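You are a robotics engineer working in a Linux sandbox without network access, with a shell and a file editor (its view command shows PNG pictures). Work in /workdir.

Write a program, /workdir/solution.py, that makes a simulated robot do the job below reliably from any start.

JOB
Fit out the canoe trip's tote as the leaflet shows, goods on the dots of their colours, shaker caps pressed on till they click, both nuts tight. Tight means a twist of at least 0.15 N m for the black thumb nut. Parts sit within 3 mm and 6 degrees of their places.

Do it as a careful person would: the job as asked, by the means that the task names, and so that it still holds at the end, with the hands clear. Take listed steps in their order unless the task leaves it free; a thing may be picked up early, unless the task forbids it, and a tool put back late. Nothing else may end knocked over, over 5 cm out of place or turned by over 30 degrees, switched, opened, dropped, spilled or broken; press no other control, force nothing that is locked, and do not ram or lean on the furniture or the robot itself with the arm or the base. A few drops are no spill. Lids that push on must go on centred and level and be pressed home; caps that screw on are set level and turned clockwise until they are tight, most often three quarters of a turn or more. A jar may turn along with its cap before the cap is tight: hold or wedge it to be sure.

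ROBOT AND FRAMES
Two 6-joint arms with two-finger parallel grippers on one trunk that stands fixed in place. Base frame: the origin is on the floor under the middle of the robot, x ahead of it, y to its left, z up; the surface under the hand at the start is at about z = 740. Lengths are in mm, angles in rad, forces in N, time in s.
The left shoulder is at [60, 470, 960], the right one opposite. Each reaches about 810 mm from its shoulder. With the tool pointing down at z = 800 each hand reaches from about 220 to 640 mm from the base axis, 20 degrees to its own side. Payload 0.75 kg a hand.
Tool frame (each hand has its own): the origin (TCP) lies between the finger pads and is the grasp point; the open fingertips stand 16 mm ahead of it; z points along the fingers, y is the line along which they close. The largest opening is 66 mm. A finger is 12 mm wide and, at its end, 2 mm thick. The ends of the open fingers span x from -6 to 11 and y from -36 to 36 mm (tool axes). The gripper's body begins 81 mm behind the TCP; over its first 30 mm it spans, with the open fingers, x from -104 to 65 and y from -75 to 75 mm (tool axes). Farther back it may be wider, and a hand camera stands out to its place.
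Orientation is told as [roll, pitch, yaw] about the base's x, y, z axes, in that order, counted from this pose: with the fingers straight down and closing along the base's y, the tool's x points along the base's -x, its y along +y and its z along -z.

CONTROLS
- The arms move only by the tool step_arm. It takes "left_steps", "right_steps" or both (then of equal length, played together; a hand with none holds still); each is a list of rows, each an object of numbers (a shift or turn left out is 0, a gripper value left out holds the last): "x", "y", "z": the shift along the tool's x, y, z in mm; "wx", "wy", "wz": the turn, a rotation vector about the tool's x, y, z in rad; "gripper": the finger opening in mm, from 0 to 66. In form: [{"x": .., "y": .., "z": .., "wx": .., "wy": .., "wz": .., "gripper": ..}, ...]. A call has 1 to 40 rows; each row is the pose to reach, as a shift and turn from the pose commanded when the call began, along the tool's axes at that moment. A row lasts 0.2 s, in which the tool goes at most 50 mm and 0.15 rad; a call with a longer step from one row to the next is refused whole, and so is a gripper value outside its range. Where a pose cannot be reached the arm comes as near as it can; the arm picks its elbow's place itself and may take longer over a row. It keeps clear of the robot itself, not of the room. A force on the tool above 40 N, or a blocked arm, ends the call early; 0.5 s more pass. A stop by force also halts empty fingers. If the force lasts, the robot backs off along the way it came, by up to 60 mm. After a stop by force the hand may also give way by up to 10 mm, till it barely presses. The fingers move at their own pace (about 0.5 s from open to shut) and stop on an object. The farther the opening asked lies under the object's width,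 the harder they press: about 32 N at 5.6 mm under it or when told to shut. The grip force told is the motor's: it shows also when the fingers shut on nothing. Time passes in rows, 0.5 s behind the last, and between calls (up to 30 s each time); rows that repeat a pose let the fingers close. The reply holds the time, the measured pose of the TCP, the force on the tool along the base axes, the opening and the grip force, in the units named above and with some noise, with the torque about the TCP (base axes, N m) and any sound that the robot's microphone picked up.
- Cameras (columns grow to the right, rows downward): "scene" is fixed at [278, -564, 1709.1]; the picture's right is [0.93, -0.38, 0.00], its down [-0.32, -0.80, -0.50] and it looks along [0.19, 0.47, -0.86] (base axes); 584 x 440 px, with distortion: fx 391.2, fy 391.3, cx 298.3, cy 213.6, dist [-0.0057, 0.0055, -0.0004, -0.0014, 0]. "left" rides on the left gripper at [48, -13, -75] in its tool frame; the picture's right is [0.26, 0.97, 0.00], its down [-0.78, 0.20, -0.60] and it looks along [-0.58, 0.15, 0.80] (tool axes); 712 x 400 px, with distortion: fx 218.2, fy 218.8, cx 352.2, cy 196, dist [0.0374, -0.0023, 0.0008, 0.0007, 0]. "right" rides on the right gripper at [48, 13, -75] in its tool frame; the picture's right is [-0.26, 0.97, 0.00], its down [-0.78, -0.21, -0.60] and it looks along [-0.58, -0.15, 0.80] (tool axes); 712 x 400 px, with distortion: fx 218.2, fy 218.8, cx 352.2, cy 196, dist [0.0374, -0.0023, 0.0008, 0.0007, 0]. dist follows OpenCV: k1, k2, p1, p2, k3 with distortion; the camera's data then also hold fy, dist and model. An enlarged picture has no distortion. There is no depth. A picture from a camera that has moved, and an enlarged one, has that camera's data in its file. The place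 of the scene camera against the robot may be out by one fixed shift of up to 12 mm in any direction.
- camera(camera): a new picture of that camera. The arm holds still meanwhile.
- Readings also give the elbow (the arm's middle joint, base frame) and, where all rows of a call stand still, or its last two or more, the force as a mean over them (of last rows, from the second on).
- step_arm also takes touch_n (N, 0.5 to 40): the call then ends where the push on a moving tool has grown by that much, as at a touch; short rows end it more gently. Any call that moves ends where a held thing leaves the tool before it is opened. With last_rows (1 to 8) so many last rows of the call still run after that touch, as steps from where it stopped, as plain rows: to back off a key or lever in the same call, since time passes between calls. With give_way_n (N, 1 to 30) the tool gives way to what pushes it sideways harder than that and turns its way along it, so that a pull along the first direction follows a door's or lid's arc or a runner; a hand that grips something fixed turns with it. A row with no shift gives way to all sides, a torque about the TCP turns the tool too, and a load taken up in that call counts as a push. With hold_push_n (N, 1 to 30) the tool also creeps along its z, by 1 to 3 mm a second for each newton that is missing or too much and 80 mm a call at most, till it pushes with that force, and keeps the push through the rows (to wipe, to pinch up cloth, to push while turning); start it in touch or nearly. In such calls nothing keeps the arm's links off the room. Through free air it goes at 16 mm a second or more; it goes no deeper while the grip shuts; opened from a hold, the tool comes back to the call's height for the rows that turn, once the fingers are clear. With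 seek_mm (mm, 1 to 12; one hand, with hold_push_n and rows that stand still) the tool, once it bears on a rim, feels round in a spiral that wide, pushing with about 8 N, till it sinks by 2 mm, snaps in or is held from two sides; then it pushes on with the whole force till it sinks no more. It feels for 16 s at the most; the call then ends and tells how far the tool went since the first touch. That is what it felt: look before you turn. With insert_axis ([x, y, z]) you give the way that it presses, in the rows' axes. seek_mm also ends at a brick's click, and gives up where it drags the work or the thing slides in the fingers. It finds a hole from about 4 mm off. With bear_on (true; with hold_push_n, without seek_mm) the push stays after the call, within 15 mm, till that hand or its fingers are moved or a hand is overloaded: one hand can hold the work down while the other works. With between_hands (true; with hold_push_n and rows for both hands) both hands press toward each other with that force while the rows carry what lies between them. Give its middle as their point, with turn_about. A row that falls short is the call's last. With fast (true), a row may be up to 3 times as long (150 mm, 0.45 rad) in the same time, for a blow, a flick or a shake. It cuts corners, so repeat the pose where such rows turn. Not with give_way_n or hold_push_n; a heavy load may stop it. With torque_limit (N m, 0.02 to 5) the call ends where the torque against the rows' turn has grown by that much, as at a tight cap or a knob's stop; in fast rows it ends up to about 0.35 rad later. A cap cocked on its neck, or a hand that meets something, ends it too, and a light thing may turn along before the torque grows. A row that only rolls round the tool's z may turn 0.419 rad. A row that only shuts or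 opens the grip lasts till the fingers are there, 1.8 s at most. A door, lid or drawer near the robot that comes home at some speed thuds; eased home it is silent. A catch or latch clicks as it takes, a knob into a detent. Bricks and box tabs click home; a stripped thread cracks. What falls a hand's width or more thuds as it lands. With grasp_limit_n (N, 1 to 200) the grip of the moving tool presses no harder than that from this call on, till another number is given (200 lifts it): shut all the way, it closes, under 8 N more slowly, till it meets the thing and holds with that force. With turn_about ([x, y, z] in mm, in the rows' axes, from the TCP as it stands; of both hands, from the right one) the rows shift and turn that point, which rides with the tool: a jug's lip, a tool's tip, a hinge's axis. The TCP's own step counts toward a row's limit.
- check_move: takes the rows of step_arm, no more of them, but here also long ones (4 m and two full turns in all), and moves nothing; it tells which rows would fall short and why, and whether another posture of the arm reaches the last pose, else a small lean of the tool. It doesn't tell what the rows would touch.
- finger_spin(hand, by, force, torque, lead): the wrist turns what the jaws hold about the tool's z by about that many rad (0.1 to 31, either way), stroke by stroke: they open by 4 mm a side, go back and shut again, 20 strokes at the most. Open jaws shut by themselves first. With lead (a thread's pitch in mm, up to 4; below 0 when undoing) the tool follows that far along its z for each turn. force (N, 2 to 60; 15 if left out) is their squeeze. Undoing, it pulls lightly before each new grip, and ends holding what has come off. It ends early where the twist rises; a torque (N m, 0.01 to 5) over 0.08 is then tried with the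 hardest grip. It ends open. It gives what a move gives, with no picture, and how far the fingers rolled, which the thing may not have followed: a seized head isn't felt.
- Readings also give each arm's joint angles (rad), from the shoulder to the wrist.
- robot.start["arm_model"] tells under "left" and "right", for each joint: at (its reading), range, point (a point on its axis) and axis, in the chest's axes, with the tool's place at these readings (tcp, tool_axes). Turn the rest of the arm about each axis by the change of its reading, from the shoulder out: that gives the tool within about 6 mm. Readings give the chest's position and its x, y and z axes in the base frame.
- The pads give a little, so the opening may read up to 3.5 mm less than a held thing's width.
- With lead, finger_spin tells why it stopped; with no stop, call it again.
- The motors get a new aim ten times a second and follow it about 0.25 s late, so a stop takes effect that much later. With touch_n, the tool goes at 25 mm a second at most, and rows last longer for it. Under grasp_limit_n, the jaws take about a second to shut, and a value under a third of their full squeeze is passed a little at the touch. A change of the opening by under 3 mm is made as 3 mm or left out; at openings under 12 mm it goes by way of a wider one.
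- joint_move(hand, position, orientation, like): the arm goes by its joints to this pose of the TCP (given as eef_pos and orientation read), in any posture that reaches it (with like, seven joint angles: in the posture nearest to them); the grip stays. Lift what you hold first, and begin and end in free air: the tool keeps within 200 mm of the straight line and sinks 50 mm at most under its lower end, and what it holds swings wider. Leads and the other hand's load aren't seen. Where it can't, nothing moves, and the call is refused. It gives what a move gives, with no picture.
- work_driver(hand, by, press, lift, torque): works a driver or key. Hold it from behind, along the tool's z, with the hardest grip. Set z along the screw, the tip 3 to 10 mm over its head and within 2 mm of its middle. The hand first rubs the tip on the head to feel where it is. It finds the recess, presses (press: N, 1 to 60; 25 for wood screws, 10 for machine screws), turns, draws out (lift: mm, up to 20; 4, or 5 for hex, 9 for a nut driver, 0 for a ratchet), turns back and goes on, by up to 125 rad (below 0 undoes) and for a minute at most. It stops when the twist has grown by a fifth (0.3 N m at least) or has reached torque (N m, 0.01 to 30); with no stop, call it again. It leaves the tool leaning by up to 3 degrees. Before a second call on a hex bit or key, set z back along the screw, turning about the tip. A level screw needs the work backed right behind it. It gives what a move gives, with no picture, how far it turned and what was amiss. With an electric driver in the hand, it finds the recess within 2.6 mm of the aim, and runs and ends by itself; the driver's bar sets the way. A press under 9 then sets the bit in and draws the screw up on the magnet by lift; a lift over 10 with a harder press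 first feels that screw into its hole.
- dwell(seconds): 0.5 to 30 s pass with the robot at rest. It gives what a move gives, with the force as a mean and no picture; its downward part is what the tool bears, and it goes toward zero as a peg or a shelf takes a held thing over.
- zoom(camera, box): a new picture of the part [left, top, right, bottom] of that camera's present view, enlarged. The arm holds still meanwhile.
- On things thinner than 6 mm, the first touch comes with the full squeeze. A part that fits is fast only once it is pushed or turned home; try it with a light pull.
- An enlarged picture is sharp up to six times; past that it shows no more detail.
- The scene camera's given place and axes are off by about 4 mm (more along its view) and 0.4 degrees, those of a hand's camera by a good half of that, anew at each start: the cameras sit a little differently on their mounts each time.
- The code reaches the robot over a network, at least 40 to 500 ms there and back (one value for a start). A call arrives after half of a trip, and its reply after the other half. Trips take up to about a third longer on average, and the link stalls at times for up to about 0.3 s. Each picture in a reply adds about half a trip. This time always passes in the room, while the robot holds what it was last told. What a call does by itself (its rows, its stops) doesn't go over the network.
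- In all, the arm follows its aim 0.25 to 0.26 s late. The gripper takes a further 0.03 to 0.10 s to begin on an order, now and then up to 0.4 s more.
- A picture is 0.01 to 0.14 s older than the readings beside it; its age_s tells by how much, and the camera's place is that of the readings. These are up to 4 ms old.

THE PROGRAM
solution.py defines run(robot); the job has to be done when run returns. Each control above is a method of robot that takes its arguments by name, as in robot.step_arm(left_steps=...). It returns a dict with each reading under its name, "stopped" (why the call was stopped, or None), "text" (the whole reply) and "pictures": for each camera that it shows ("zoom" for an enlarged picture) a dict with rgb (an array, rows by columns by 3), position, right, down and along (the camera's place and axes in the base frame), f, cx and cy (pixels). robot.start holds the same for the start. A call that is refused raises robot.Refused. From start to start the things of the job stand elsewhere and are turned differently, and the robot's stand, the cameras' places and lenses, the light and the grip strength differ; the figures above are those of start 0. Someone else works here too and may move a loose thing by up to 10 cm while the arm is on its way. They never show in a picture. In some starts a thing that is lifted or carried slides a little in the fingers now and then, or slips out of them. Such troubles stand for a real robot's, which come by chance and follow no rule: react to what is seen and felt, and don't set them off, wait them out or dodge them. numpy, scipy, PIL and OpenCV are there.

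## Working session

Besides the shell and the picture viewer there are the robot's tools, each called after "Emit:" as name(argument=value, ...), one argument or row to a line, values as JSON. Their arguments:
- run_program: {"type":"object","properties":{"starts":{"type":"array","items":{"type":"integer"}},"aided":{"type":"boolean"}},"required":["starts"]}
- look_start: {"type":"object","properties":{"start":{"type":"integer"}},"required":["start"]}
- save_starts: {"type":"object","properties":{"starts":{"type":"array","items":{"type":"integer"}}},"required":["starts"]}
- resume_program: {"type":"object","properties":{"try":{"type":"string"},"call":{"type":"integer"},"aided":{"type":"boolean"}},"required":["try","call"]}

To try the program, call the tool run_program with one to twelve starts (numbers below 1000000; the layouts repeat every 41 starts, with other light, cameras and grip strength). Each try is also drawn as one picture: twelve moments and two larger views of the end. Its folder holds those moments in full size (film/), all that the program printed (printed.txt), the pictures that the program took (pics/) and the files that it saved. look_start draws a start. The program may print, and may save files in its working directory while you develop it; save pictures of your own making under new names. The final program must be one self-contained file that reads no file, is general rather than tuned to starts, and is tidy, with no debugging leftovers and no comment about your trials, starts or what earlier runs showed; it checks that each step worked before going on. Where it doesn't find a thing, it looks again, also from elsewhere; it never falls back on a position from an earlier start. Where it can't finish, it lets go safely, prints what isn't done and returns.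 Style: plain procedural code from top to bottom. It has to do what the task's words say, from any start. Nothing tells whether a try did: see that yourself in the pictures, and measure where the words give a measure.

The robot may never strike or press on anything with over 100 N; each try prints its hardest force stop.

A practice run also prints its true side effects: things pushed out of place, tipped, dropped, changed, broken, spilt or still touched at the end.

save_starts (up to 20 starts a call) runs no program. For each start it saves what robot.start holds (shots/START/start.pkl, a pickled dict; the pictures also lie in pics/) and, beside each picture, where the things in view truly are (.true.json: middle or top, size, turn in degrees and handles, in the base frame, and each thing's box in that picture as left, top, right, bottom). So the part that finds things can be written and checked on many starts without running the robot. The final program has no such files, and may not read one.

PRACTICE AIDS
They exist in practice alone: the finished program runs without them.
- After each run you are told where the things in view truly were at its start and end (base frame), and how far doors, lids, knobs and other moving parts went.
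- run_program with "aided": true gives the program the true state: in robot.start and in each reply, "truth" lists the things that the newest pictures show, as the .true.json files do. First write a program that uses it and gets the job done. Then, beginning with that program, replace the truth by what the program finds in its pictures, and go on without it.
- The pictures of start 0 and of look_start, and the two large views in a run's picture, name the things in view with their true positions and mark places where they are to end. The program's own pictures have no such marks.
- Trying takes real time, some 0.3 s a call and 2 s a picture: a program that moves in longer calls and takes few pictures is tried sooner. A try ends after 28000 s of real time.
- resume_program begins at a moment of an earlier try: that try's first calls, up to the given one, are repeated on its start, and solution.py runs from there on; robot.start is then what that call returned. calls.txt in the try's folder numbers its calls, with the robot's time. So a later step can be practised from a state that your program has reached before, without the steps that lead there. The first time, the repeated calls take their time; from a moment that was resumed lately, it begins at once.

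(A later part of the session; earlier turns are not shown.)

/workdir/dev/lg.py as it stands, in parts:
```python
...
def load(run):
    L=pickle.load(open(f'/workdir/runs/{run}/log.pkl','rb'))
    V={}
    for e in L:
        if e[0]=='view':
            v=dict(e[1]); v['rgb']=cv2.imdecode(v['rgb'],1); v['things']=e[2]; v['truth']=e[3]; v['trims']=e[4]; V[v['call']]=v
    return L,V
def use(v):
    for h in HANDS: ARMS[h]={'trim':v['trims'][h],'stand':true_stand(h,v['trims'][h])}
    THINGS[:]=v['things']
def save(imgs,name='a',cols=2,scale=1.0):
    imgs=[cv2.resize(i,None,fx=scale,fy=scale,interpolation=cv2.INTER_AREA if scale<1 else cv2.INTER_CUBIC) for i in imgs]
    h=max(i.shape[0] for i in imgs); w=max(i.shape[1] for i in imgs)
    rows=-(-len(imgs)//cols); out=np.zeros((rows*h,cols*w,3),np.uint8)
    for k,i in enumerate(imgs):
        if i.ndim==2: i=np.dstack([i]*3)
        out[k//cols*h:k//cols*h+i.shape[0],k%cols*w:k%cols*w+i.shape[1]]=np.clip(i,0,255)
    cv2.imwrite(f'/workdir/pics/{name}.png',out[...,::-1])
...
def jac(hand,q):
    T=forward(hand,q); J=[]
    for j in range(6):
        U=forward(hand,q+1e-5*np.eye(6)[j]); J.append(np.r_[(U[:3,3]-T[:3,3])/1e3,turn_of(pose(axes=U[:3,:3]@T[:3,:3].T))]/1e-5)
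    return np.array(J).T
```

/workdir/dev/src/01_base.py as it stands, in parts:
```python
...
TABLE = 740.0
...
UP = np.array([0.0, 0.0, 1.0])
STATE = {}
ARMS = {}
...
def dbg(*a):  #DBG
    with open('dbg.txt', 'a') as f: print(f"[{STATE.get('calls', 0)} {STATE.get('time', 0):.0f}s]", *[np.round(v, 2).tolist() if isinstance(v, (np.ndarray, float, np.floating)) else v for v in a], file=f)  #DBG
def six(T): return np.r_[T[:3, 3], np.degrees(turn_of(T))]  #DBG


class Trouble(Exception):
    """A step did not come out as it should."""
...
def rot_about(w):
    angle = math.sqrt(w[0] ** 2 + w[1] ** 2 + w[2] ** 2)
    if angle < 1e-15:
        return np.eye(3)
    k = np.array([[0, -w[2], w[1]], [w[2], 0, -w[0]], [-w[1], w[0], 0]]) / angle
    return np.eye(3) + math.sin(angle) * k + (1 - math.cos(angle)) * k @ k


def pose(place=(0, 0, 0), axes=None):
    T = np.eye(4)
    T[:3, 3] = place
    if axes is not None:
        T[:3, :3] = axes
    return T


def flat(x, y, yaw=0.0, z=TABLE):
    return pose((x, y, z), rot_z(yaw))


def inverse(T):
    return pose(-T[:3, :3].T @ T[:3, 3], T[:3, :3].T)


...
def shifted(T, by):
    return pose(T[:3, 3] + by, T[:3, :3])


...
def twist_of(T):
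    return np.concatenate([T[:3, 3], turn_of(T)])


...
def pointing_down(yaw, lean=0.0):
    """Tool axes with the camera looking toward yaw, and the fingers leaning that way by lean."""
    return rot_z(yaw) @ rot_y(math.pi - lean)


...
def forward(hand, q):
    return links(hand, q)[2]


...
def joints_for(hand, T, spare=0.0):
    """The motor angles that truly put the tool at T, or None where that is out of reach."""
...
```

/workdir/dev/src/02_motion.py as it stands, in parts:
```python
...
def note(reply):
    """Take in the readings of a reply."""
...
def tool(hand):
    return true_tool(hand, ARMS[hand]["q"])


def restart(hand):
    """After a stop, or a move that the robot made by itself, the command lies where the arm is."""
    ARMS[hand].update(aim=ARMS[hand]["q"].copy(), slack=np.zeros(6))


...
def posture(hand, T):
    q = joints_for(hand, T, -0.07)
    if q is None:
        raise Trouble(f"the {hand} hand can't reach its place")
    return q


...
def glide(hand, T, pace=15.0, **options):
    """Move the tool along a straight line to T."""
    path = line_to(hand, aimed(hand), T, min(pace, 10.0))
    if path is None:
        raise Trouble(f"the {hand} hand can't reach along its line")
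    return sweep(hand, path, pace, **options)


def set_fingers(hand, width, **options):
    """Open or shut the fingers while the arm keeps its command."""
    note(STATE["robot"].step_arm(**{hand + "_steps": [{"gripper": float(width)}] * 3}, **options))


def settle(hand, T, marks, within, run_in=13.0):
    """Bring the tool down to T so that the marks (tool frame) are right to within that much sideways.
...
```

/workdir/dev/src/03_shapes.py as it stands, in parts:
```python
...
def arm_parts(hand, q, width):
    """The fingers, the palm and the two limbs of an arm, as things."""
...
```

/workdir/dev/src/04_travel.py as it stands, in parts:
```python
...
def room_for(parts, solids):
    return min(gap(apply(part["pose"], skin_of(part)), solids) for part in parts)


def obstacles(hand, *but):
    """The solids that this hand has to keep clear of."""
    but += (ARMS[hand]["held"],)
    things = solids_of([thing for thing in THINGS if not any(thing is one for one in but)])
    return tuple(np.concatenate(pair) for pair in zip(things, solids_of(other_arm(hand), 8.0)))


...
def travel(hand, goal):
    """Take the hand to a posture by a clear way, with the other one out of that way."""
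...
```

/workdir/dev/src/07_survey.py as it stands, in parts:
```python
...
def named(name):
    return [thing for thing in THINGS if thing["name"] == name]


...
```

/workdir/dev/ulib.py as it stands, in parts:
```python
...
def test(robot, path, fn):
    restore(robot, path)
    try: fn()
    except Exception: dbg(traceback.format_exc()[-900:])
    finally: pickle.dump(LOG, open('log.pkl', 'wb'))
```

```bash
cd /workdir/dev; cat src/09_handle.py src/10_steps.py; cat ulib.py u5.py u6.py build.sh d.sh lg.py
```

```text
# ---------------------------------------------------------------- looking, taking and leaving

def corners_of(thing):
    return apply(thing["pose"], np.vstack(SHAPES[thing["kind"]]["corners"]))


def around(P, half, height):
    return apply(P, [(a * half, b * half, z) for a in (-1, 1) for b in (-1, 1) for z in (0, height)])


def level(thing):
    put(thing, flat(*thing["pose"][:2, 3], yaw_of(thing["pose"])))


def fit_standing(views, thing, doubt=2.5):
    """Fit a thing that stands on the table, with all that is on it; returns the share of its edges that were found."""
    level(thing)
    group = [thing] + riders_of(thing)
    entry = loose(thing, (doubt, doubt, 0.8), (0.15, 0.15, 0.0 if thing["kind"] in ROUND else 0.3 * doubt))
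    shares = np.array(fit(views, group, [entry]))
    dbg('    fit', thing['name'], shares.round(2), 'moved', six(inverse(entry['first']) @ thing['pose']))  #DBG
    return shares[:, 0] @ shares[:, 1] / (shares[:, 1].sum() + 5)


def fit_held(views, hand, base=None, slide=1.5):
    """Fit the thing in the hand, and the one that it is going to; returns the shares of their edges that were found."""
    held, T = ARMS[hand]["held"], tool(hand)
    free = [loose(held, (slide, 0.3, slide), (0.3, slide, 0.3), T @ pose((0, 0, 10)))]
    free += [loose(view, 1.5, 0.3, T) for view in views if view["hand"] != hand]
    group = [held]
    if base is not None:
        level(base)
        free.append(loose(base, (2, 2, 0.8), (0.15, 0.15, 0.6), pose((*T[:2, 3], TABLE))))
        group += [base] + [rider for rider in riders_of(base) if rider is not held]
    shares = np.array(fit(views, group, free))
    dbg('    held', held['name'], shares.round(2), 'slid', six(inverse(T @ pose((0, 0, 10))) @ held['pose'] @ inverse(held['in hand']) @ pose((0, 0, 10))), 'sd', free[0]['spread'] * (1, 1, 1, 57, 57, 57))  #DBG
    for e in free[1:]: dbg('       other', six(inverse(e['about']) @ e['item']['pose'] @ inverse(e['first']) @ e['about']))  #DBG
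    held["in hand"] = inverse(T) @ held["pose"]
    return shares[0, 0], shares[1:, 0] @ shares[1:, 1] / (shares[1:, 1].sum() + 5)


def watch(hand, points, toward, distance=280.0):
    """Move a free hand to where its camera sees as many of the points as it can, looking roughly along toward."""
    rng, middle, stands = np.random.default_rng(4), points.mean(0), []
    solids, blinds = obstacles(hand), solids_of(THINGS + other_arm(hand), -0.6)
    for _ in range(500):
        yaw, pitch = rng.uniform(-math.pi, math.pi), rng.uniform(0.5, 1.3)
        sight = math.cos(pitch) * heading(yaw) - math.sin(pitch) * UP
        eye = middle - sight * distance * rng.uniform(0.8, 1.5)
        T = lookout(hand, middle, eye, yaw + rng.normal() * 0.6)
        q = joints_for(hand, T, 0.1)
        if q is not None and T[2, 3] > TABLE + 190 and T[2, 2] < -0.45:
            view = wide_view(hand, T)
            seen = in_frame(view, project(view, points), 20) & ~hidden(points, eye, blinds) & ~hidden(points, eye, solids_of(fingers(T, OPEN), 2.0))
            stands.append((3 * seen.mean() + abs(sight @ toward) - np.linalg.norm(eye - middle) / distance, q))
    if ARMS[hand]["width"] < OPEN - 3:
        set_fingers(hand, OPEN)
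    stands = [q for _, q in sorted(stands, key=lambda stand: -stand[0]) if room_for(moving_parts(hand, q), solids) >= FAR]
    for q in stands[:6]:
        legs = route(hand, ARMS[hand]["aim"], q)
        if legs:
            return follow(hand, legs)
    raise Trouble(f"the {hand} hand finds no place to look from")


def take(thing, plan):
    """Look at the thing from right above, grip it and lift it."""
    hand, grip, place = plan["hand"], plan["grip"], source_of(thing)
    arm, base = ARMS[hand], thing.get("on") or thing
    thing["pose"] = plan["from"]["pose"]
    travel(hand, posture(hand, shifted(thing["pose"] @ grip, place["rise"] * UP)))
    set_fingers(hand, OPEN)
    view = snap(hand, corners_of(thing), 15)
    if fit_standing([view], base) < 0.4:
        raise Trouble(f"the {thing['name']} isn't where it was")
    if place["opening"] < OPEN - 3:
        set_fingers(hand, place["opening"])
    T = thing["pose"] @ grip
    glide(hand, shifted(T, 12 * UP))
    settle(hand, T, [(0, 0, 10)], 0.4 if thing["kind"] == "nut" else 1.0)
    set_fingers(hand, 0.0)
    dbg('  gripped', thing['name'], arm['width'], six(inverse(T) @ tool(hand)))  #DBG
    if abs(arm["width"] + 1.5 - HOLDS[thing["kind"]][2]) > 3.5:
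        raise Trouble(f"the {thing['name']} isn't in the fingers")
    seat = inverse(tool(hand)) @ thing["pose"]
    thing.update({"in hand": shifted(seat, (0, -(seat @ grip @ (0, 0, 10, 1))[1], 0)), "on": None})
    arm["held"] = thing
    glide(hand, shifted(aimed(hand), place["rise"] * UP))


def let_go(hand, opening, rise):
    """Open the fingers and lift them straight off the thing."""
    set_fingers(hand, min(OPEN, opening))
    ARMS[hand]["held"] = None
    glide(hand, shifted(tool(hand), rise * UP))


def over(hand, P, height):
    """The tool pose that holds the thing in the hand that high over the pose P."""
    return shifted(P @ inverse(ARMS[hand]["held"]["in hand"]), height * UP)


def lower(hand, P, height, pace=6.0, **options):
    """Push the held thing down to that height over P; returns how far over P it got."""
    glide(hand, over(hand, P, height), pace, pressing=True, **options)
    return ARMS[hand]["held"]["pose"][2, 3] - P[2, 3]


# ---------------------------------------------------------------- the steps of the leaflet

def set_down(hand, P):
    """Stand the held thing on the table at P."""
    thing = ARMS[hand]["held"]
    travel(hand, posture(hand, over(hand, P, 25)))
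    fit_held([snap(hand, corners_of(thing), 15)], hand)
    lower(hand, P, 8, 12.0)
    lower(hand, P, -3, 4.0)
    put(thing, flat(*thing["pose"][:2, 3], yaw_of(thing["pose"])))
    let_go(hand, source_of(thing)["opening"], source_of(thing)["rise"])


def fetch(thing, base, seat, opening, rise, most_lean=1.2):
    """Take the thing into the hand that can bring it to its seat on the base; returns that hand and the seat as turned for it."""
    for _ in range(4):
        plan = next_carry(thing, site(thing, base["pose"] @ seat, opening, rise, most_lean))
        if plan is None:
            raise Trouble(f"no hand can bring the {thing['name']} to its place")
        dbg('plan', thing['name'], plan['hand'], plan['cost'], math.degrees(plan['lean']), plan.get('relay'), plan['to']['pose'][:2, 3])  #DBG
        turned = inverse(base["pose"]) @ plan["to"]["pose"]
        take(thing, plan)
        if not plan.get("relay"):
            return plan["hand"], turned
        set_down(plan["hand"], plan["to"]["pose"])
    raise Trouble(f"the {thing['name']} doesn't get to its place")


def put_divider(divider, seat):
    tote, long = named("tote")[0], divider["kind"] == "long divider"
    half, top = (133.8, WALL - FLOOR) if long else (67.9, 60.0)
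    hand, seat = fetch(divider, tote, seat, 7.0, top + 15)
    P = tote["pose"] @ seat
    askew = [joints_for(hand, over(hand, P @ pose(axes=rot_z(turn)), top + 15), -0.05) for turn in ((0.3, -0.3) if long else (0.0,))]
    travel(hand, [q for q in askew if q is not None][0])
    marks = [(x, 0, z) for x in np.linspace(-half, half, 5) for z in (top + 3, top + 70)]
    watch(OTHER[hand], apply(P, marks), P[:3, 1])
    for stage in range(2 if long else 1):
        views = [snap(hand, np.vstack([around(P, 70, 60), corners_of(divider)])), snap(OTHER[hand], apply(P, marks), 25)]
        fit_held(views, hand, tote)
        P = tote["pose"] @ seat
        glide(hand, over(hand, P, top + 15))
    settle(hand, over(hand, P, top + 4), apply(divider["in hand"], [(-half, 0, 0), (half, 0, 0)]), 0.7)
    for h in (top - 10, 38, 20, 5, -3):
        dbg('lower', h, lower(hand, P, h), six(inverse(P) @ divider['pose']), ARMS[hand]['force'])
    let_go(hand, 12, 40)
    divider.update(on=tote, pose=P)


def put_good(good):
    tote, (_, column, row, _) = named("tote")[0], GOODS[good["name"]]
    hand, seat = fetch(good, tote, pose((column * PITCH, row * PITCH, FLOOR)), 7.0, 72.0)
    travel(hand, posture(hand, over(hand, tote["pose"] @ seat, 72)))
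    P = tote["pose"] @ seat
    fit_held([snap(hand, np.vstack([around(P, 60, 60), corners_of(good)]))], hand, tote)
    P = tote["pose"] @ seat
    glide(hand, over(hand, P, 68))
    glide(hand, over(hand, P, 15), 10.0)
    settle(hand, over(hand, P, 3), [good["in hand"][:3, 3]], 0.7)
    dbg('lower', lower(hand, P, -3, 4.0), six(inverse(P) @ good['pose']), ARMS[hand]['force'])
    let_go(hand, HOLDS[good["kind"]][2] + 7, 70)
    good.update(on=tote, pose=P)
    set_fingers(hand, OPEN)
    view = snap(hand, around(P, 60, 110))
    fit_standing([view], tote)
    e = loose(good, (2, 2, 0.3), (0.2, 0.2, 0)); dbg('check', fit([view], [good], [e]), six(inverse(e['first']) @ good['pose']))


def put_cap(cap, shaker):
    tote = named("tote")[0]
    hand, seat = fetch(cap, tote, inverse(tote["pose"]) @ shaker["pose"] @ pose((0, 0, 74)), 7.0, 40.0)
    travel(hand, posture(hand, over(hand, tote["pose"] @ seat, 40)))
    P = tote["pose"] @ seat
    fit_held([snap(hand, np.vstack([around(P, 60, 10), corners_of(cap)]))], hand, tote)
    P = tote["pose"] @ seat
    glide(hand, over(hand, P, 25))
    settle(hand, over(hand, P, 13), [cap["in hand"][:3, 3]], 0.5)
    for h in (8, 4, 0, -3, -6, -9):
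        dbg('lower', h, lower(hand, P, h, 3.0), six(inverse(P) @ cap['pose']), ARMS[hand]['force'], ARMS[hand]['width'])
    let_go(hand, 56, 40)
    cap.update(on=tote, pose=P)
    set_fingers(hand, OPEN)
    view = snap(hand, around(P, 50, 10))
    fit_standing([view], tote)
    e = loose(cap, (1, 1, 3), (2, 2, 0)); dbg('check', fit([view], [cap], [e]), six(inverse(e['first']) @ cap['pose']))


def put_bar(bar):
    tote = named("tote")[0]
    hand, seat = fetch(bar, tote, pose((0, 0, POST)), 10.0, 45.0)
    P = tote["pose"] @ seat
    travel(hand, posture(hand, over(hand, P, 45)))
    marks = [(x, 0, z) for x in np.linspace(-STUD_X - 13, STUD_X + 13, 5) for z in (10, 62)]
    watch(OTHER[hand], apply(P, marks), P[:3, 1])
    views = [snap(hand, np.vstack([around(tote["pose"], 70, 60), corners_of(bar)])), snap(OTHER[hand], apply(P, marks), 25)]
    fit_held(views, hand, tote)
    P = tote["pose"] @ seat
    settle(hand, over(hand, P, 29), apply(bar["in hand"], [(-STUD_X, 0, 0), (STUD_X, 0, 0)]), 0.5)
    for h in (22, 16, 8, -3):
        dbg('lower', h, lower(hand, P, h, 3.0), six(inverse(P) @ bar['pose']), ARMS[hand]['force'])
    let_go(hand, 35, 40)
    bar.update(on=tote, pose=P)


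def put_nut(nut, x):
    tote = named("tote")[0]
    hand, seat = fetch(nut, tote, pose((x, 0, POST + 16)), 10.0, 30.0, 0.0)
    P = tote["pose"] @ seat
    T = over(hand, P, 30)
    travel(hand, posture(hand, shifted(T, -28 * T[:3, 0])))
    fit_held([snap(hand, np.vstack([around(P, 35, 10), corners_of(nut)]))], hand, tote)
    P = tote["pose"] @ seat
    glide(hand, over(hand, P, 24))
    settle(hand, over(hand, P, 12), [nut["in hand"][:3, 3]], 0.4)
    for h in (8, 6):
        dbg('lower', h, lower(hand, P, h, 3.0), six(inverse(P) @ nut['pose']), ARMS[hand]['force'])
    keep(f'nut{x:.0f}')
    for _ in range(4):
        reply = note(STATE["robot"].finger_spin(hand=hand, by=25.0, force=20.0, torque=0.25, lead=1.0))
        restart(hand)
        dbg('spin', [l for l in reply['text'].split('\n') if not l.startswith(('time_s', 'left_', 'right_', 'chest'))], reply['stopped'], six(inverse(P) @ nut['pose']), ARMS[hand]['width'], ARMS[hand]['torque'])
        if reply['stopped']: break
    let_go(hand, 45, 30)
    nut.update(on=tote, pose=P)




def restore(robot, path):
    wake(robot)
    arms, things = pickle.load(open(path, 'rb'))[:2]
    for h in HANDS:
        for k in ('trim', 'stand', 'bias', 'looks', 'held'): ARMS[h][k] = arms[h][k]
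    THINGS[:] = things
    note(robot.start)
    for h in HANDS: restart(h)


def keep(name):
    pickle.dump((ARMS, THINGS), open(name + '.pkl', 'wb')); dbg('KEEP', name)


def test(robot, path, fn):
    restore(robot, path)
    try: fn()
    except Exception: dbg(traceback.format_exc()[-900:])
    finally: pickle.dump(LOG, open('log.pkl', 'wb'))


def main():
    tote = named("tote")[0]
    shakers = [t for t in THINGS if t['kind'] == 'shaker']
    for cap, shaker in zip(named('cap'), shakers):
        put_cap(cap, shaker)
    keep('s4')
    put_bar(named('bar')[0])
    keep('s5')
    for nut, x in zip(named('nut'), (-STUD_X, STUD_X)):
        put_nut(nut, x)
    keep('s6')
    park('left'); park('right')


def run(robot):
    test(robot, '/workdir/runs/016_start4/s3.pkl', main)


def raw(hand, cmds):
    c0 = STATE['cmd']; start = inverse(forward(hand, c0))
    rows = [dict(zip(("x", "y", "z", "wx", "wy", "wz"), map(float, twist_of(start @ forward(hand, c))))) for c in cmds]
    r = note(STATE['robot'].step_arm(**{hand + '_steps': rows}))
    if r['stopped']: dbg('stopped', r['stopped']); raise Trouble()
    STATE['cmd'] = cmds[-1]
    return np.r_[STATE['cmd'], ARMS[hand]['q'], r[hand + '_contact_force'], r[hand + '_wrist_torque']]


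def main():
    hand = 'left'; arm = ARMS[hand]; out = []; rng = np.random.default_rng(0)
    bar = named('bar')[0]
    P = bar['pose']
    set_fingers(hand, 0)
    for lean in (0.0, 0.45):
        T = pose((420, 520, TABLE + 20), pointing_down(0.3, lean))
        travel(hand, posture(hand, shifted(T, 20 * UP))); glide(hand, T)
        STATE['cmd'] = q0 = arm['q'].copy()
        try:
            for k in range(30):
                d = np.r_[rng.uniform(-1, 1, 2) * min(k, 5), -min(k + 2, rng.uniform(10, 20))]
                c = joints_for(hand, shifted(T, d))
                out.append(raw(hand, list(np.linspace(STATE['cmd'], c, 3)[1:]) + [c, c]))
        except Trouble: pass
        restart(hand); glide(hand, shifted(T, 40 * UP))
    pickle.dump(out, open('fr.pkl', 'wb'))
    set_fingers(hand, 36)
    for k, z in enumerate((7.5, 9.5, 11.5)):
        T = bar['pose'] @ grip_at(0, z, 0)
        travel(hand, posture(hand, shifted(T, 30 * UP)))
        fit_standing([snap(hand, corners_of(bar))], bar)
        T = bar['pose'] @ grip_at(0, z, 0)
        settle(hand, T, [(0, 0, 10)], 0.7)
        eye = apply(P, (-230 * np.sign(P[1, 0]), 0, 130))
        q = joints_for('right', lookout('right', P[:3, 3], eye, -math.pi / 2))
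        watch('right', apply(P, [(x, y, z) for x in (-10, 10) for y in (-20, 20) for z in (2, 16)]), P[:3, 0], 260)
        snap('right', around(P, 25, 25), 0)
        for w in (24, 20, 16, 0):
            set_fingers(hand, w); dbg(z, w, arm['width'], tool(hand)[2, 3] - TABLE)
            if w in (20, 0): snap('right', around(P, 25, 25), 0)
        set_fingers(hand, 36); glide(hand, shifted(T, 30 * UP))


def run(robot):
    test(robot, '/workdir/runs/014_start4/state2.pkl', main)
#!/bin/bash
# build.sh [test.py]  -> debug build with the given run();   build.sh final -> stripped
cd /workdir/dev
if [ "$1" = final ]; then cat src/*.py | grep -v '#DBG$' > ../solution.py
else cat src/*.py $1 > ../solution.py; fi
python3 -m py_compile ../solution.py && wc -l ../solution.py
#!/bin/bash
# d.sh run [extra grep -v pattern]
grep -v -E "${2:-XXXX}" /workdir/runs/$1/dbg.txt | sed -E 's/\[\[([0-9.]+, [0-9.]+)\](, \[[0-9., ]+\])*\]/[\1]/; s/ sd .*//; s/np.float32//; s/ +/ /g' | cut -c1-${W:-170}
"""offline helpers for logs"""
import sys,pickle,os,numpy as np,cv2
sys.path.insert(0,'/workdir')
import solution as S
from solution import *
S.dbg=lambda *a: print(*[np.round(v,2).tolist() if isinstance(v,(np.ndarray,float,np.floating)) else v for v in a])
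def load(run):
    L=pickle.load(open(f'/workdir/runs/{run}/log.pkl','rb'))
    V={}
    for e in L:
        if e[0]=='view':
            v=dict(e[1]); v['rgb']=cv2.imdecode(v['rgb'],1); v['things']=e[2]; v['truth']=e[3]; v['trims']=e[4]; V[v['call']]=v
    return L,V
def use(v):
    for h in HANDS: ARMS[h]={'trim':v['trims'][h],'stand':true_stand(h,v['trims'][h])}
    THINGS[:]=v['things']
def save(imgs,name='a',cols=2,scale=1.0):
    imgs=[cv2.resize(i,None,fx=scale,fy=scale,interpolation=cv2.INTER_AREA if scale<1 else cv2.INTER_CUBIC) for i in imgs]
    h=max(i.shape[0] for i in imgs); w=max(i.shape[1] for i in imgs)
    rows=-(-len(imgs)//cols); out=np.zeros((rows*h,cols*w,3),np.uint8)
    for k,i in enumerate(imgs):
        if i.ndim==2: i=np.dstack([i]*3)
        out[k//cols*h:k//cols*h+i.shape[0],k%cols*w:k%cols*w+i.shape[1]]=np.clip(i,0,255)
    cv2.imwrite(f'/workdir/pics/{name}.png',out[...,::-1])
def lifted(v): return (np.sqrt(v['rgb']/255.)*255).astype(np.uint8)
def overlay(v,things,others=None,lift=False,col=(255,0,255)):
    im=lifted(v) if lift else v['rgb'].copy()
    for t in things:
        _,px,_=outline(v,t,things if others is None else others)
        for p in px: cv2.circle(im,(int(round(p[0]*8)),int(round(p[1]*8))),5,col,-1,cv2.LINE_AA,3)
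    cv2.putText(im,str(v['call']),(5,20),0,0.6,(255,255,0),2)
    return im
def rect(v,T,o,a,b,ra,rb,k=4,step=10,lift=True,label=''):
    """image on the plane o + s*a + t*b (frame T); s to the right, t upward"""
    s,t=np.meshgrid(np.arange(ra[0],ra[1],1/k),np.arange(rb[1],rb[0],-1/k))
    P=np.array(o,float)+s[...,None]*np.array(a,float)+t[...,None]*np.array(b,float)
    im=cv2.remap(lifted(v) if lift else v['rgb'],project(v,apply(T,P)).astype(np.float32),None,cv2.INTER_CUBIC)
    ov=im.copy()
    for x in range(int(np.ceil(ra[0]/step))*step,int(ra[1]),step):
        c=int(round((x-ra[0])*k)); cv2.line(ov,(c,0),(c,im.shape[0]),(0,255,255) if x else (255,0,0),1)
    for y in range(int(np.ceil(rb[0]/step))*step,int(rb[1]),step):
        r=int(round((rb[1]-y)*k)); cv2.line(ov,(0,r),(im.shape[1],r),(0,255,255) if y else (255,0,0),1)
    im=cv2.addWeighted(im,0.7,ov,0.3,0)
    every=step*(1 if step*k>=36 else 2)
    for x in range(int(np.ceil(ra[0]/every))*every,int(ra[1]),every): cv2.putText(im,str(x),(int((x-ra[0])*k)-8,12),0,0.35,(255,255,255),1)
    for y in range(int(np.ceil(rb[0]/every))*every,int(rb[1]),every): cv2.putText(im,str(y),(1,int((rb[1]-y)*k)+4),0,0.35,(255,255,255),1)
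    cv2.putText(im,str(v['call'])+label,(30,30),0,0.5,(255,255,0),1)
    return im
def survey_of(run):
    L,V=load(run); vs=[V[c] for c in [e for e in L if e[0]=='survey'][0][1]]; use(vs[-1]); return L,vs
def truth_of(s):
    import json,glob
    d={}
    for f in glob.glob(f'/workdir/shots/{s}/pics/*.true.json'):
        e=json.load(open(f)); e=e if isinstance(e,list) else e.get('things',e)
        for t in e: d[(t['name'],tuple(t['centre']))]=t
    return list(d.values())
def mosaic(vs,z=740,cell=2.5):
    corner=(150,-750); size=(int(800/cell),int(1500/cell))
    st=[]
    for v in vs:
        im,seen=plan_view(v,z,corner,size,cell); im[~seen]=np.nan; st.append(im)
    st=np.array(st); m=np.nan_to_num(np.nanmedian(st,0)); n=(~np.isnan(st[...,0])).sum(0)
    return m.transpose(1,0,2)[::-1,::-1].copy(),n.T[::-1,::-1]
def jac(hand,q):
    T=forward(hand,q); J=[]
    for j in range(6):
        U=forward(hand,q+1e-5*np.eye(6)[j]); J.append(np.r_[(U[:3,3]-T[:3,3])/1e3,turn_of(pose(axes=U[:3,:3]@T[:3,:3].T))]/1e-5)
    return np.array(J).T
```

View /workdir/start0/pics/000_scene.png

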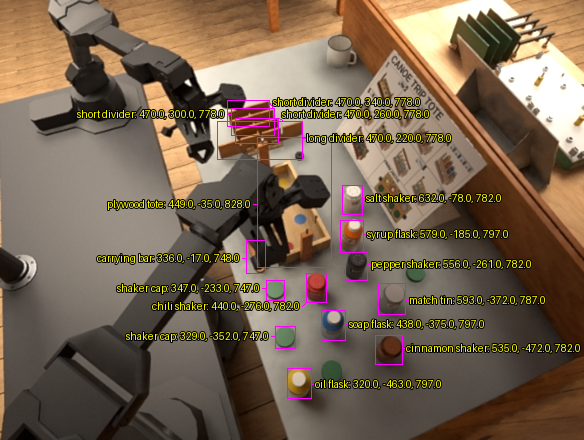

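```bash
cd /workdir; ls runs | tail -20; ls runs/017_start4 runs/017_start4/film; W=200 dev/d.sh 017_start4 "fit|held|other" | head -90; nproc; free -g
```

```text
012_start0
013_start0
014_start0
014_start1
014_start2
014_start3
014_start4
014_start5
014_start6
014_start7
014_start8
014_start9
015_start4
016_start4
017_start4
018_start4
019_start4
020_start4
021_start4
022_start4
runs/017_start4:
calls.txt
dbg.txt
film
film.png
log.pkl
pics
printed.txt
s4.pkl
solution.py

runs/017_start4/film:
00_124s.png
01_151s.png
02_189s.png
03_225s.png
04_268s.png
05_342s.png
06_403s.png
07_502s.png
08_590s.png
09_694s.png
10_862s.png
11_979s.png
[1 770s] plan cap left 1.2 24.0 None [395.78, 155.2]
[8 785s] settle left 2 1.06 [0.21]
[9 786s] gripped cap 46.7 [-0.28, -0.03, -0.28, -0.06, -0.36, 0.22]
[14 796s] settle left 1 0.35 [-0.06]
[15 798s] lower 8 8.15 [-0.15, 0.04, 8.15, -0.44, -0.06, -0.07] [0.3, -0.8, 1.8] 46.7
[16 799s] lower 4 3.85 [0.26, -0.01, 3.85, -0.28, 0.05, -0.39] [-0.2, -0.1, 1.9] 46.7
[17 800s] lower 0 1.46 [0.61, -0.29, 1.47, -0.22, -0.07, -0.47] [-0.9, -0.8, 2.4] 46.7
[18 801s] lower -3 1.38 [1.81, -0.21, 1.38, -0.41, -0.49, -0.45] [-1.1, -1.3, 9.5] 46.7
[19 802s] lower -6 1.39 [2.56, -0.7, 1.39, -0.5, -0.79, -0.49] [-1.6, 1.6, 10.5] 46.7
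[20 804s] lower -9 1.7 [4.01, -1.41, 1.71, -0.73, -1.2, -0.49] [-2.3, 1.3, 14.0] 46.7
[24 809s] check [((0.78790754), 207)] [1.59, -0.4, 1.36, 0.31, -0.04, -0.0]
[24 809s] plan cap right 0.45 -0.0 None [393.32, -42.96]
[32 823s] settle right 3 0.73 [-1.17]
[33 825s] gripped cap 46.5 [0.06, -1.11, -0.06, -0.0, 0.06, -0.0]
[43 844s] settle right 6 1.1 [0.27]
[44 845s] lower 8 7.92 [0.29, 0.17, 7.92, -0.14, 0.21, -0.23] [-4.1, -4.8, 0.3] 46.5
[45 847s] lower 4 2.91 [0.35, -0.19, 2.91, -0.08, 0.32, -0.44] [-0.9, -0.7, 1.6] 46.5
[46 848s] lower 0 1.91 [0.8, 0.51, 1.91, 0.15, 0.26, -0.44] [1.3, 3.3, 8.8] 46.5
[47 849s] lower -3 1.81 [0.85, 0.69, 1.81, 0.27, 0.21, -0.44] [0.2, 2.1, 11.8] 46.5
[48 849s] lower -6 1.81 [0.97, 0.93, 1.81, 0.44, 0.2, -0.38] [-0.5, 0.4, 13.5] 46.5
[49 850s] lower -9 1.71 [1.03, 1.25, 1.71, 0.55, 0.2, -0.44] [-1.4, -2.1, 14.4] 46.5
[53 855s] check [((0.8275079), 158)] [0.44, 0.72, 2.49, 0.24, 0.25, -0.0]
[53 855s] plan cap right 1.1 -24.0 None [395.66, 88.86]
[60 869s] settle right 3 0.37 [-0.82]
[61 870s] gripped cap 46.0 [0.7, -0.95, -0.38, -0.09, 0.03, 0.42]
[71 892s] settle right 6 1.38 [-4.82]
[72 893s] lower 8 6.7 [0.45, 1.39, 6.69, 0.35, -0.31, -0.07] [-3.0, -8.9, 0.4] 46.0
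[73 894s] lower 4 6.55 [-1.05, 0.45, 6.54, 0.09, 0.1, -0.17] [0.8, -0.4, 2.1] 46.0
[74 896s] lower 0 4.48 [-1.67, 0.25, 4.47, 0.1, 0.33, -0.17] [0.4, -0.3, 3.8] 46.0
[75 896s] lower -3 4.9 [-2.69, -0.51, 4.89, -0.05, 0.5, -0.21] [0.0, 0.2, 4.3] 46.0
[76 897s] lower -6 4.33 [-3.38, -0.19, 4.32, 0.0, 0.73, -0.06] [-1.4, -3.3, 6.3] 46.0
[77 898s] lower -9 4.5 [-5.12, -0.85, 4.48, -0.09, 1.19, -0.06] [-2.1, -5.1, 9.3] 46.0
[81 904s] check [((0.8919278), 128)] [-1.46, 0.05, 4.73, 1.78, 0.45, 0.0]
[81 904s] plan cap right 0.41 6.0 None [395.01, 23.8]
[90 923s] settle right 4 1.4 [-0.28]
[91 924s] gripped cap 46.5 [-0.59, -2.23, 0.67, 0.02, 0.43, 0.28]
[101 943s] settle right 6 2.45 [-0.63]
[102 944s] lower 8 12.17 [4.04, 0.34, 12.16, -0.04, -0.27, -0.46] [-4.3, -6.4, -0.2] 46.5
[103 946s] lower 4 4.17 [3.45, -0.01, 4.16, -0.03, -0.27, -0.49] [3.7, 5.7, 6.2] 46.5
[104 947s] lower 0 4.17 [3.83, -0.03, 4.16, -0.1, -0.56, -0.6] [2.0, 3.4, 8.5] 46.5
[105 948s] lower -3 4.36 [4.59, 0.04, 4.35, 0.01, -0.91, -0.57] [0.9, 4.4, 12.1] 46.5
[106 948s] lower -6 4.36 [5.11, 0.01, 4.35, 0.0, -1.19, -0.56] [1.4, 2.2, 11.5] 46.5
[107 949s] lower -9 4.36 [5.25, -0.05, 4.35, -0.0, -1.42, -0.55] [0.6, 1.7, 12.4] 46.5
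[111 955s] check [((0.6397661), 200)] [0.32, 1.12, 8.7, -2.99, -0.39, 0.0]
[111 955s] KEEP s4
[111 955s] plan bar left 0.02 -0.0 None [427.23, 55.81]
[123 978s] settle left 6 3.31 [0.55]
[124 979s] gripped bar 15.0 [-1.2, 0.72, 1.51, 0.37, 0.22, 0.3]
[124 979s] Traceback (most recent call last):
 File "solution.py", line 1665, in test
 try: fn()
 ~~^^
 File "solution.py", line 1676, in main
 put_bar(named('bar')[0])
 ~~~~~~~^^^^^^^^^^^^^^^^^
 File "solution.py", line 1610, in put_bar
 hand, seat = fetch(bar, tote, pose((0, 0, POST)), 10.0, 45.0)
 ~~~~~^^^^^^^^^^^^^^^^^^^^^^^^^^^^^^^^^^^^^^^^^^^
 File "solution.py", line 1542, in fetch
 take(thing, plan)
 ~~~~^^^^^^^^^^^^^
 File "solution.py", line 1496, in take
 raise Trouble(f"the {thing['name']} isn't in the fingers")
<run_path>.Trouble: the bar isn't in the fingers

2
               total        used        free      shared  buff/cache   available
Mem:               3           0           3           0           0           3
Swap:              0           0           0
```

```bash
cd /workdir; tail -5 runs/017_start4/calls.txt | cut -c1-200; grep -n "^55[3-7]" runs/017_start4/calls.txt | cut -c1-200; cat > dev/u6.py <<'EOF'


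def raw(hand, cmds, **kw):
    c0 = STATE['cmd']; start = inverse(forward(hand, c0))
    rows = [dict(zip(("x", "y", "z", "wx", "wy", "wz"), map(float, twist_of(start @ forward(hand, c))))) for c in cmds]
    r = note(STATE['robot'].step_arm(**{hand + '_steps': rows}, **kw))
    extra = [l for l in r['text'].split('\n') if not l.startswith(('time_s', 'left_', 'right_', 'chest')) and 'joints allow' not in l]
    if extra: dbg('  !!', extra)
    if r['stopped']: dbg('stopped', r['stopped']); raise Trouble()
    STATE['cmd'] = cmds[-1]
    return np.r_[STATE['cmd'], ARMS[hand]['q'], r[hand + '_contact_force'], r[hand + '_wrist_torque']]


def main():
    out = []; rng = np.random.default_rng(0)
    caps = named('cap')
    for cap, hand in zip(caps[:2], ('left', 'right')):
        arm = ARMS[hand]
        set_fingers(hand, 0)
        P = cap['pose']
        for yaw in np.radians([0, 30, -30, 60, -60, 90, -90]):
            T = pose(P[:3, 3] + (0, 0, 16), pointing_down(yaw)) @ pose((-3, 0, -16.5))
            q = joints_for(hand, shifted(T, 30 * UP), 0.05)
            if q is not None and room_for(arm_parts(hand, posture(hand, T), 0)[2:3], obstacles(hand)) > 8: break
        dbg('yaw', yaw)
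        travel(hand, q)
        settle(hand, shifted(T, 4 * UP), [(0, 0, 16)], 0.7)
        STATE['cmd'] = arm['aim'] + arm['slack']
        try:
            for k in range(0, 40, 2):
                c = joints_for(hand, shifted(T, -k * UP))
                o = raw(hand, [c, c, c]); out.append((hand, o))
                dbg(k, six(inverse(T) @ tool(hand)), arm['force'])
                if arm['force'][2] > 31: break
        except Trouble: pass
        restart(hand); glide(hand, shifted(T, 40 * UP))
    hand = 'left'; arm = ARMS[hand]
    for lean, xy in ((0.0, (380, 560)), (0.45, (520, 560))):
        T = pose((*xy, TABLE + 17), pointing_down(0.3, lean))
        travel(hand, posture(hand, shifted(T, 20 * UP))); glide(hand, T)
        STATE['cmd'] = q0 = arm['q'].copy()
        try:
            for k in range(30):
                d = np.r_[rng.uniform(-1, 1, 2) * min(k, 6), -min(k + 2, rng.uniform(5, 10))]
                c = joints_for(hand, shifted(T, d) @ pose((0, 0, 16), rot_about(rng.uniform(-0.015, 0.015, 3))) @ pose((0, 0, -16)))
                out.append((hand, raw(hand, list(np.linspace(STATE['cmd'], c, 3)[1:]) + [c, c])))
        except Trouble: pass
        restart(hand); glide(hand, shifted(T, 40 * UP))
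        pickle.dump(out, open('fr.pkl', 'wb'))


def run(robot):
    test(robot, '/workdir/runs/017_start4/s4.pkl', main)
EOF
dev/build.sh "ulib.py u6.py"; python3 - <<'EOF'
import pickle,numpy as np
A,T=pickle.load(open('/workdir/runs/017_start4/s4.pkl','rb'))
for t in T: print(t['name'],t['pose'][:3,3].round(0))
EOF
```

```text
564 972.6 s step_arm
565 974.6 s step_arm
566 976.2 s step_arm
567 977.9 s step_arm
568 979.3 s step_arm
553:553 953.8 s step_arm
554:554 955.2 s step_arm
555:555 955.4 s zoom
556:556 959.7 s step_arm
557:557 963.7 s step_arm
1719 ../solution.py
tote [428.  56. 740.]
long divider [428.  56. 749.]
short divider [427. -10. 749.]
short divider [428.  56. 749.]
short divider [428. 122. 749.]
table [208.  50. 739.]
leaflet [667.  92. 740.]
rack [416. 272. 740.]
bar [283.  83. 740.]
soap flask [460.  23. 750.]
syrup flask [463.  89. 750.]
oil flask [463. 155. 750.]
salt shaker [397. 155. 750.]
chili shaker [394. -44. 749.]
pepper shaker [396.  89. 749.]
cinnamon shaker [395.  24. 749.]
match tin [459. -44. 749.]
cap [398. 154. 825.]
cap [394. -43. 825.]
cap [397.  89. 828.]
cap [394.  24. 832.]
nut [579. 474. 740.]
nut [295. 379. 740.]
```

Emit:
resume_program(
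  try="017_start4",
  call=555,
)

```text
start 4: the program ran to its end; ended at 1100 s after 93 calls; force stops 0; side effects: none; picture: runs/023_start4/film.png
truly, at the start (base frame, mm): plywood tote middle [429.0, 55.0, 828.0], turned -91.0 degrees; long divider middle [420.0, 270.0, 778.0], turned 0.0 degrees; short divider middle [420.0, 310.0, 778.0], turned 0.0 degrees; short divider middle [420.0, 350.0, 778.0], turned 0.0 degrees; short divider middle [420.0, 390.0, 778.0], turned 0.0 degrees; salt shaker middle [436.0, -265.0, 782.0], turned -25.0 degrees; pepper shaker middle [588.0, 95.0, 782.0], turned -56.0 degrees; cinnamon shaker middle [677.0, -338.0, 782.0], turned 11.0 degrees; chili shaker middle [536.0, -208.0, 782.0], turned -29.0 degrees; oil flask middle [368.0, -390.0, 797.0], turned 2.0 degrees; syrup flask middle [462.0, -141.0, 797.0], turned -5.0 degrees; soap flask middle [508.0, -364.0, 797.0], turned -173.0 degrees; match tin middle [648.0, -190.0, 787.0], turned -157.0 degrees; carrying bar middle [286.0, 84.0, 748.0], turned 93.0 degrees; shaker cap middle [306.0, -138.0, 747.0], turned -161.0 degrees; shaker cap middle [325.0, -465.0, 747.0], turned -172.0 degrees
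truly, at the end (base frame, mm): plywood tote middle [429.0, 55.0, 828.0], turned -91.0 degrees; long divider middle [429.0, 55.0, 779.0], turned -91.0 degrees; short divider middle [428.0, -11.0, 779.0], turned -1.0 degrees; short divider middle [429.0, 55.0, 779.0], turned -1.0 degrees; short divider middle [430.0, 121.0, 779.0], turned -1.0 degrees; salt shaker middle [402.0, 151.0, 791.0], turned 35.0 degrees; pepper shaker middle [399.0, 88.0, 791.0], turned -65.0 degrees; cinnamon shaker middle [397.0, 24.0, 791.0], turned 51.0 degrees; chili shaker middle [397.0, -41.0, 791.0], turned -49.0 degrees; oil flask middle [465.0, 154.0, 806.0], turned 56.0 degrees; syrup flask middle [465.0, 89.0, 806.0], turned -6.0 degrees; soap flask middle [462.0, 23.0, 806.0], turned -134.0 degrees; match tin middle [460.0, -45.0, 796.0], turned -138.0 degrees; carrying bar middle [286.0, 84.0, 748.0], turned 93.0 degrees; shaker cap middle [402.0, 151.0, 831.0], turned -102.0 degrees; shaker cap middle [399.0, 89.0, 832.0], turned -51.0 degrees
```

```bash
cd /workdir; W=200 dev/d.sh 023_start4; cat > dev/kfit.py <<'EOF'
import sys; sys.path.insert(0,'/workdir/dev')
from lg import *
out=pickle.load(open(sys.argv[1],'rb'))
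D=[];Tq=[]
for hand,o in out:
    c,q,F,M=o[:6],o[6:12],o[12:15],o[15:18]
    tau=jac(hand,q).T@np.r_[F,M]
    D.append(q-c);Tq.append(tau)
D=np.array(D);Tq=np.array(Tq)
import matplotlib; matplotlib.use('Agg'); import matplotlib.pyplot as plt
f,ax=plt.subplots(2,3,figsize=(13,8))
for j in range(6):
    a=ax.flat[j]; a.scatter(D[:,j]*1e3,Tq[:,j],c=np.arange(len(D)),s=12); a.set_title(str(j))
    print(j,np.polyfit(D[:,j],Tq[:,j],1), np.corrcoef(D[:,j],Tq[:,j])[0,1])
f.savefig('/workdir/pics/a.png',dpi=70)
EOF
python3 dev/kfit.py runs/023_start4/fr.pkl
```

```text
[2 957s] yaw -1.57
[8 973s] settle left 4 0.67 [0.05]
[9 975s] 0 [-0.41, 0.83, -4.03, -0.37, -0.38, 0.2] [-0.8, -0.8, 0.4]
[10 976s] 2 [-1.29, 2.05, -3.8, -0.72, -0.71, 0.24] [-0.1, -0.1, 1.1]
[11 977s] 4 [-1.37, 2.16, -3.19, -0.84, -0.76, 0.18] [0.9, -0.2, 1.0]
[12 978s] 6 [-1.56, 2.06, -0.1, -0.61, -0.71, 0.24] [-0.4, 1.3, 1.5]
[13 979s] 8 [-1.55, 2.26, 0.61, -0.67, -0.71, 0.23] [0.7, -0.4, 1.2]
[14 981s] 10 [-1.64, 2.37, 1.52, -0.79, -0.82, 0.17] [-0.1, -0.9, 2.4]
[15 982s] 12 [-2.02, 2.48, 2.92, -0.79, -0.87, 0.22] [1.2, 0.1, 4.3]
[16 983s] 14 [-2.4, 3.0, 3.04, -1.03, -0.98, 0.21] [0.2, -1.3, 8.0]
[17 984s] 16 [-2.6, 3.4, 3.15, -1.09, -1.03, 0.21] [-1.3, 1.4, 10.6]
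[18 986s] 18 [-2.99, 3.81, 3.06, -1.21, -1.14, 0.15] [-1.3, 1.1, 12.5]
[19 987s] 20 [-3.66, 4.73, 2.79, -1.56, -1.36, 0.13] [-0.1, 0.6, 15.1]
[20 988s] 22 [-3.66, 4.83, 2.89, -1.56, -1.41, 0.13] [-1.3, 1.9, 14.2]
[21 989s] 24 [-3.95, 5.65, 3.2, -1.74, -1.58, 0.12] [-1.9, 2.5, 15.1]
[22 990s] 26 [-4.24, 5.95, 3.31, -1.86, -1.63, 0.12] [-3.4, 4.1, 17.9]
[23 992s] !! ['heard: snap']
[23 992s] 28 [-5.01, 6.97, 3.74, -2.09, -1.8, 0.22] [-2.9, 2.2, 21.1]
[24 993s] 30 [-5.79, 7.9, 3.26, -2.38, -2.02, 0.26] [-2.2, 2.9, 23.2]
[25 994s] 32 [-6.88, 8.82, 3.28, -2.57, -2.3, 0.19] [-2.1, 3.1, 24.5]
[26 995s] 34 [-7.36, 9.43, 3.1, -2.8, -2.4, 0.18] [-3.1, 3.1, 25.2]
[27 996s] 36 [-8.05, 9.95, 3.12, -2.98, -2.62, 0.16] [-1.8, 2.6, 26.3]
[28 998s] 38 [-8.44, 10.36, 3.13, -3.1, -2.68, 0.16] [-3.5, 2.5, 29.3]
[30 1001s] yaw 0.0
[37 1019s] settle right 5 0.74 [1.01]
[38 1020s] 0 [-0.53, -0.22, -4.91, 0.15, -0.05, -0.01] [-2.7, -3.6, 0.3]
[39 1022s] 2 [-0.92, 0.38, -4.91, -0.08, -0.17, -0.01] [-0.1, -1.2, 0.4]
[40 1023s] 4 [-1.51, 1.29, -4.52, -0.25, -0.34, -0.01] [-0.4, -0.5, 1.4]
[41 1024s] 6 [-2.29, 2.03, -1.62, -0.65, -0.69, 0.09] [2.0, 0.6, 1.5]
[42 1025s] 8 [-1.89, 1.83, -0.92, -0.65, -0.69, 0.08] [0.8, 0.7, 1.1]
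[43 1026s] 10 [-1.78, 1.94, 0.18, -0.65, -0.69, 0.08] [0.5, 0.2, 1.8]
[44 1028s] 12 [-1.88, 1.95, 2.08, -0.65, -0.69, 0.07] [0.1, 0.0, 1.9]
[45 1029s] 14 [-2.17, 2.45, 2.18, -0.88, -0.8, 0.07] [0.1, 1.2, 7.6]
[46 1030s] 16 [-2.56, 2.76, 2.37, -0.99, -0.92, 0.06] [-1.4, -2.2, 8.8]
[47 1031s] 18 [-2.86, 3.36, 2.07, -1.05, -1.03, -0.05] [-0.8, -0.6, 10.9]
[48 1032s] 20 [-3.15, 3.87, 1.97, -1.22, -1.15, -0.05] [-1.7, -2.4, 12.0]
[49 1034s] 22 [-3.73, 5.08, 1.86, -1.56, -1.38, -0.06] [0.7, 0.6, 14.0]
[50 1035s] 24 [-3.82, 5.29, 1.86, -1.67, -1.5, -0.07] [-1.2, -2.4, 14.9]
[51 1036s] 26 [-4.12, 5.79, 1.96, -1.73, -1.56, -0.07] [-1.9, -1.9, 15.1]
[52 1037s] 28 [-4.8, 6.51, 2.05, -2.07, -1.79, -0.08] [-1.0, -1.3, 16.1]
[53 1038s] 30 [-5.19, 7.32, 2.15, -2.24, -1.91, -0.09] [-0.8, -1.3, 17.1]
[54 1040s] !! ['heard: snap']
[54 1040s] 32 [-5.58, 7.82, 2.45, -2.35, -2.03, -0.04] [-0.7, -1.4, 19.6]
[55 1041s] 34 [-5.48, 7.93, 2.55, -2.35, -2.02, -0.09] [-2.2, -3.5, 18.6]
[56 1042s] 36 [-6.27, 8.83, 2.35, -2.64, -2.2, -0.1] [-3.0, -4.1, 21.8]
[57 1043s] 38 [-6.55, 9.55, 2.44, -2.86, -2.38, -0.0] [-2.4, -3.5, 23.1]
[94 1100s] Traceback (most recent call last):
 File "solution.py", line 1664, in test
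 try: fn()
 ~~^^
 File "solution.py", line 1712, in main
 out.append((hand, raw(hand, list(np.linspace(STATE['cmd'], c, 3)[1:]) + [c, c])))
 ~~~~~~~~~~~^^^^^^^^^^^^^^^^^^^^
 delta = np.subtract(stop, start, dtype=type(dt))
TypeError: unsupported operand type(s) for -: 'NoneType' and 'float'
Traceback (most recent call last):
  File "/workdir/dev/kfit.py", line 10, in <module>
    import matplotlib; matplotlib.use('Agg'); import matplotlib.pyplot as plt
    ^^^^^^^^^^^^^^^^^
ModuleNotFoundError: No module named 'matplotlib'
```

```bash
cd /workdir; cat > dev/kfit.py <<'EOF'
import sys; sys.path.insert(0,'/workdir/dev')
from lg import *
out=pickle.load(open(sys.argv[1],'rb'))
D=[];Tq=[]
for hand,o in out:
    c,q,F,M=o[:6],o[6:12],o[12:15],o[15:18]
    tau=jac(hand,q).T@np.r_[F,M]
    D.append(q-c);Tq.append(tau)
D=np.array(D);Tq=np.array(Tq)
ims=[]
for j in range(6):
    im=np.full((300,400,3),255,np.uint8); x,y=D[:,j]*1e3,Tq[:,j]
    for k,(a,b) in enumerate(zip(x,y)):
        cv2.circle(im,(int(20+360*(a-x.min())/np.ptp(x)),int(280-260*(b-y.min())/np.ptp(y))),3,[(255,0,0),(0,150,0),(0,0,255)][min(k//20,2)],-1)
    cv2.putText(im,f'{j} x {x.min():.0f}..{x.max():.0f} y {y.min():.2f}..{y.max():.2f}',(5,15),0,0.5,(0,0,0),1); ims.append(im)
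    print(j,np.polyfit(D[:,j],Tq[:,j],1), np.corrcoef(D[:,j],Tq[:,j])[0,1])
save(ims,cols=3)
EOF
python3 dev/kfit.py runs/023_start4/fr.pkl
```

```text
0 [84.17682655  0.10405776] 0.8542198909600435
1 [206.39366803  -0.75840219] 0.8649423994168132
2 [ 1.92531986e+02 -2.68696795e-02] 0.8991230729022301
3 [11.86151252  0.12666119] 0.24062179558504931
4 [8.43877943e+01 5.82330918e-02] 0.7335764436273112
5 [ 2.36751619 -0.0123389 ] 0.41541578803836915
```

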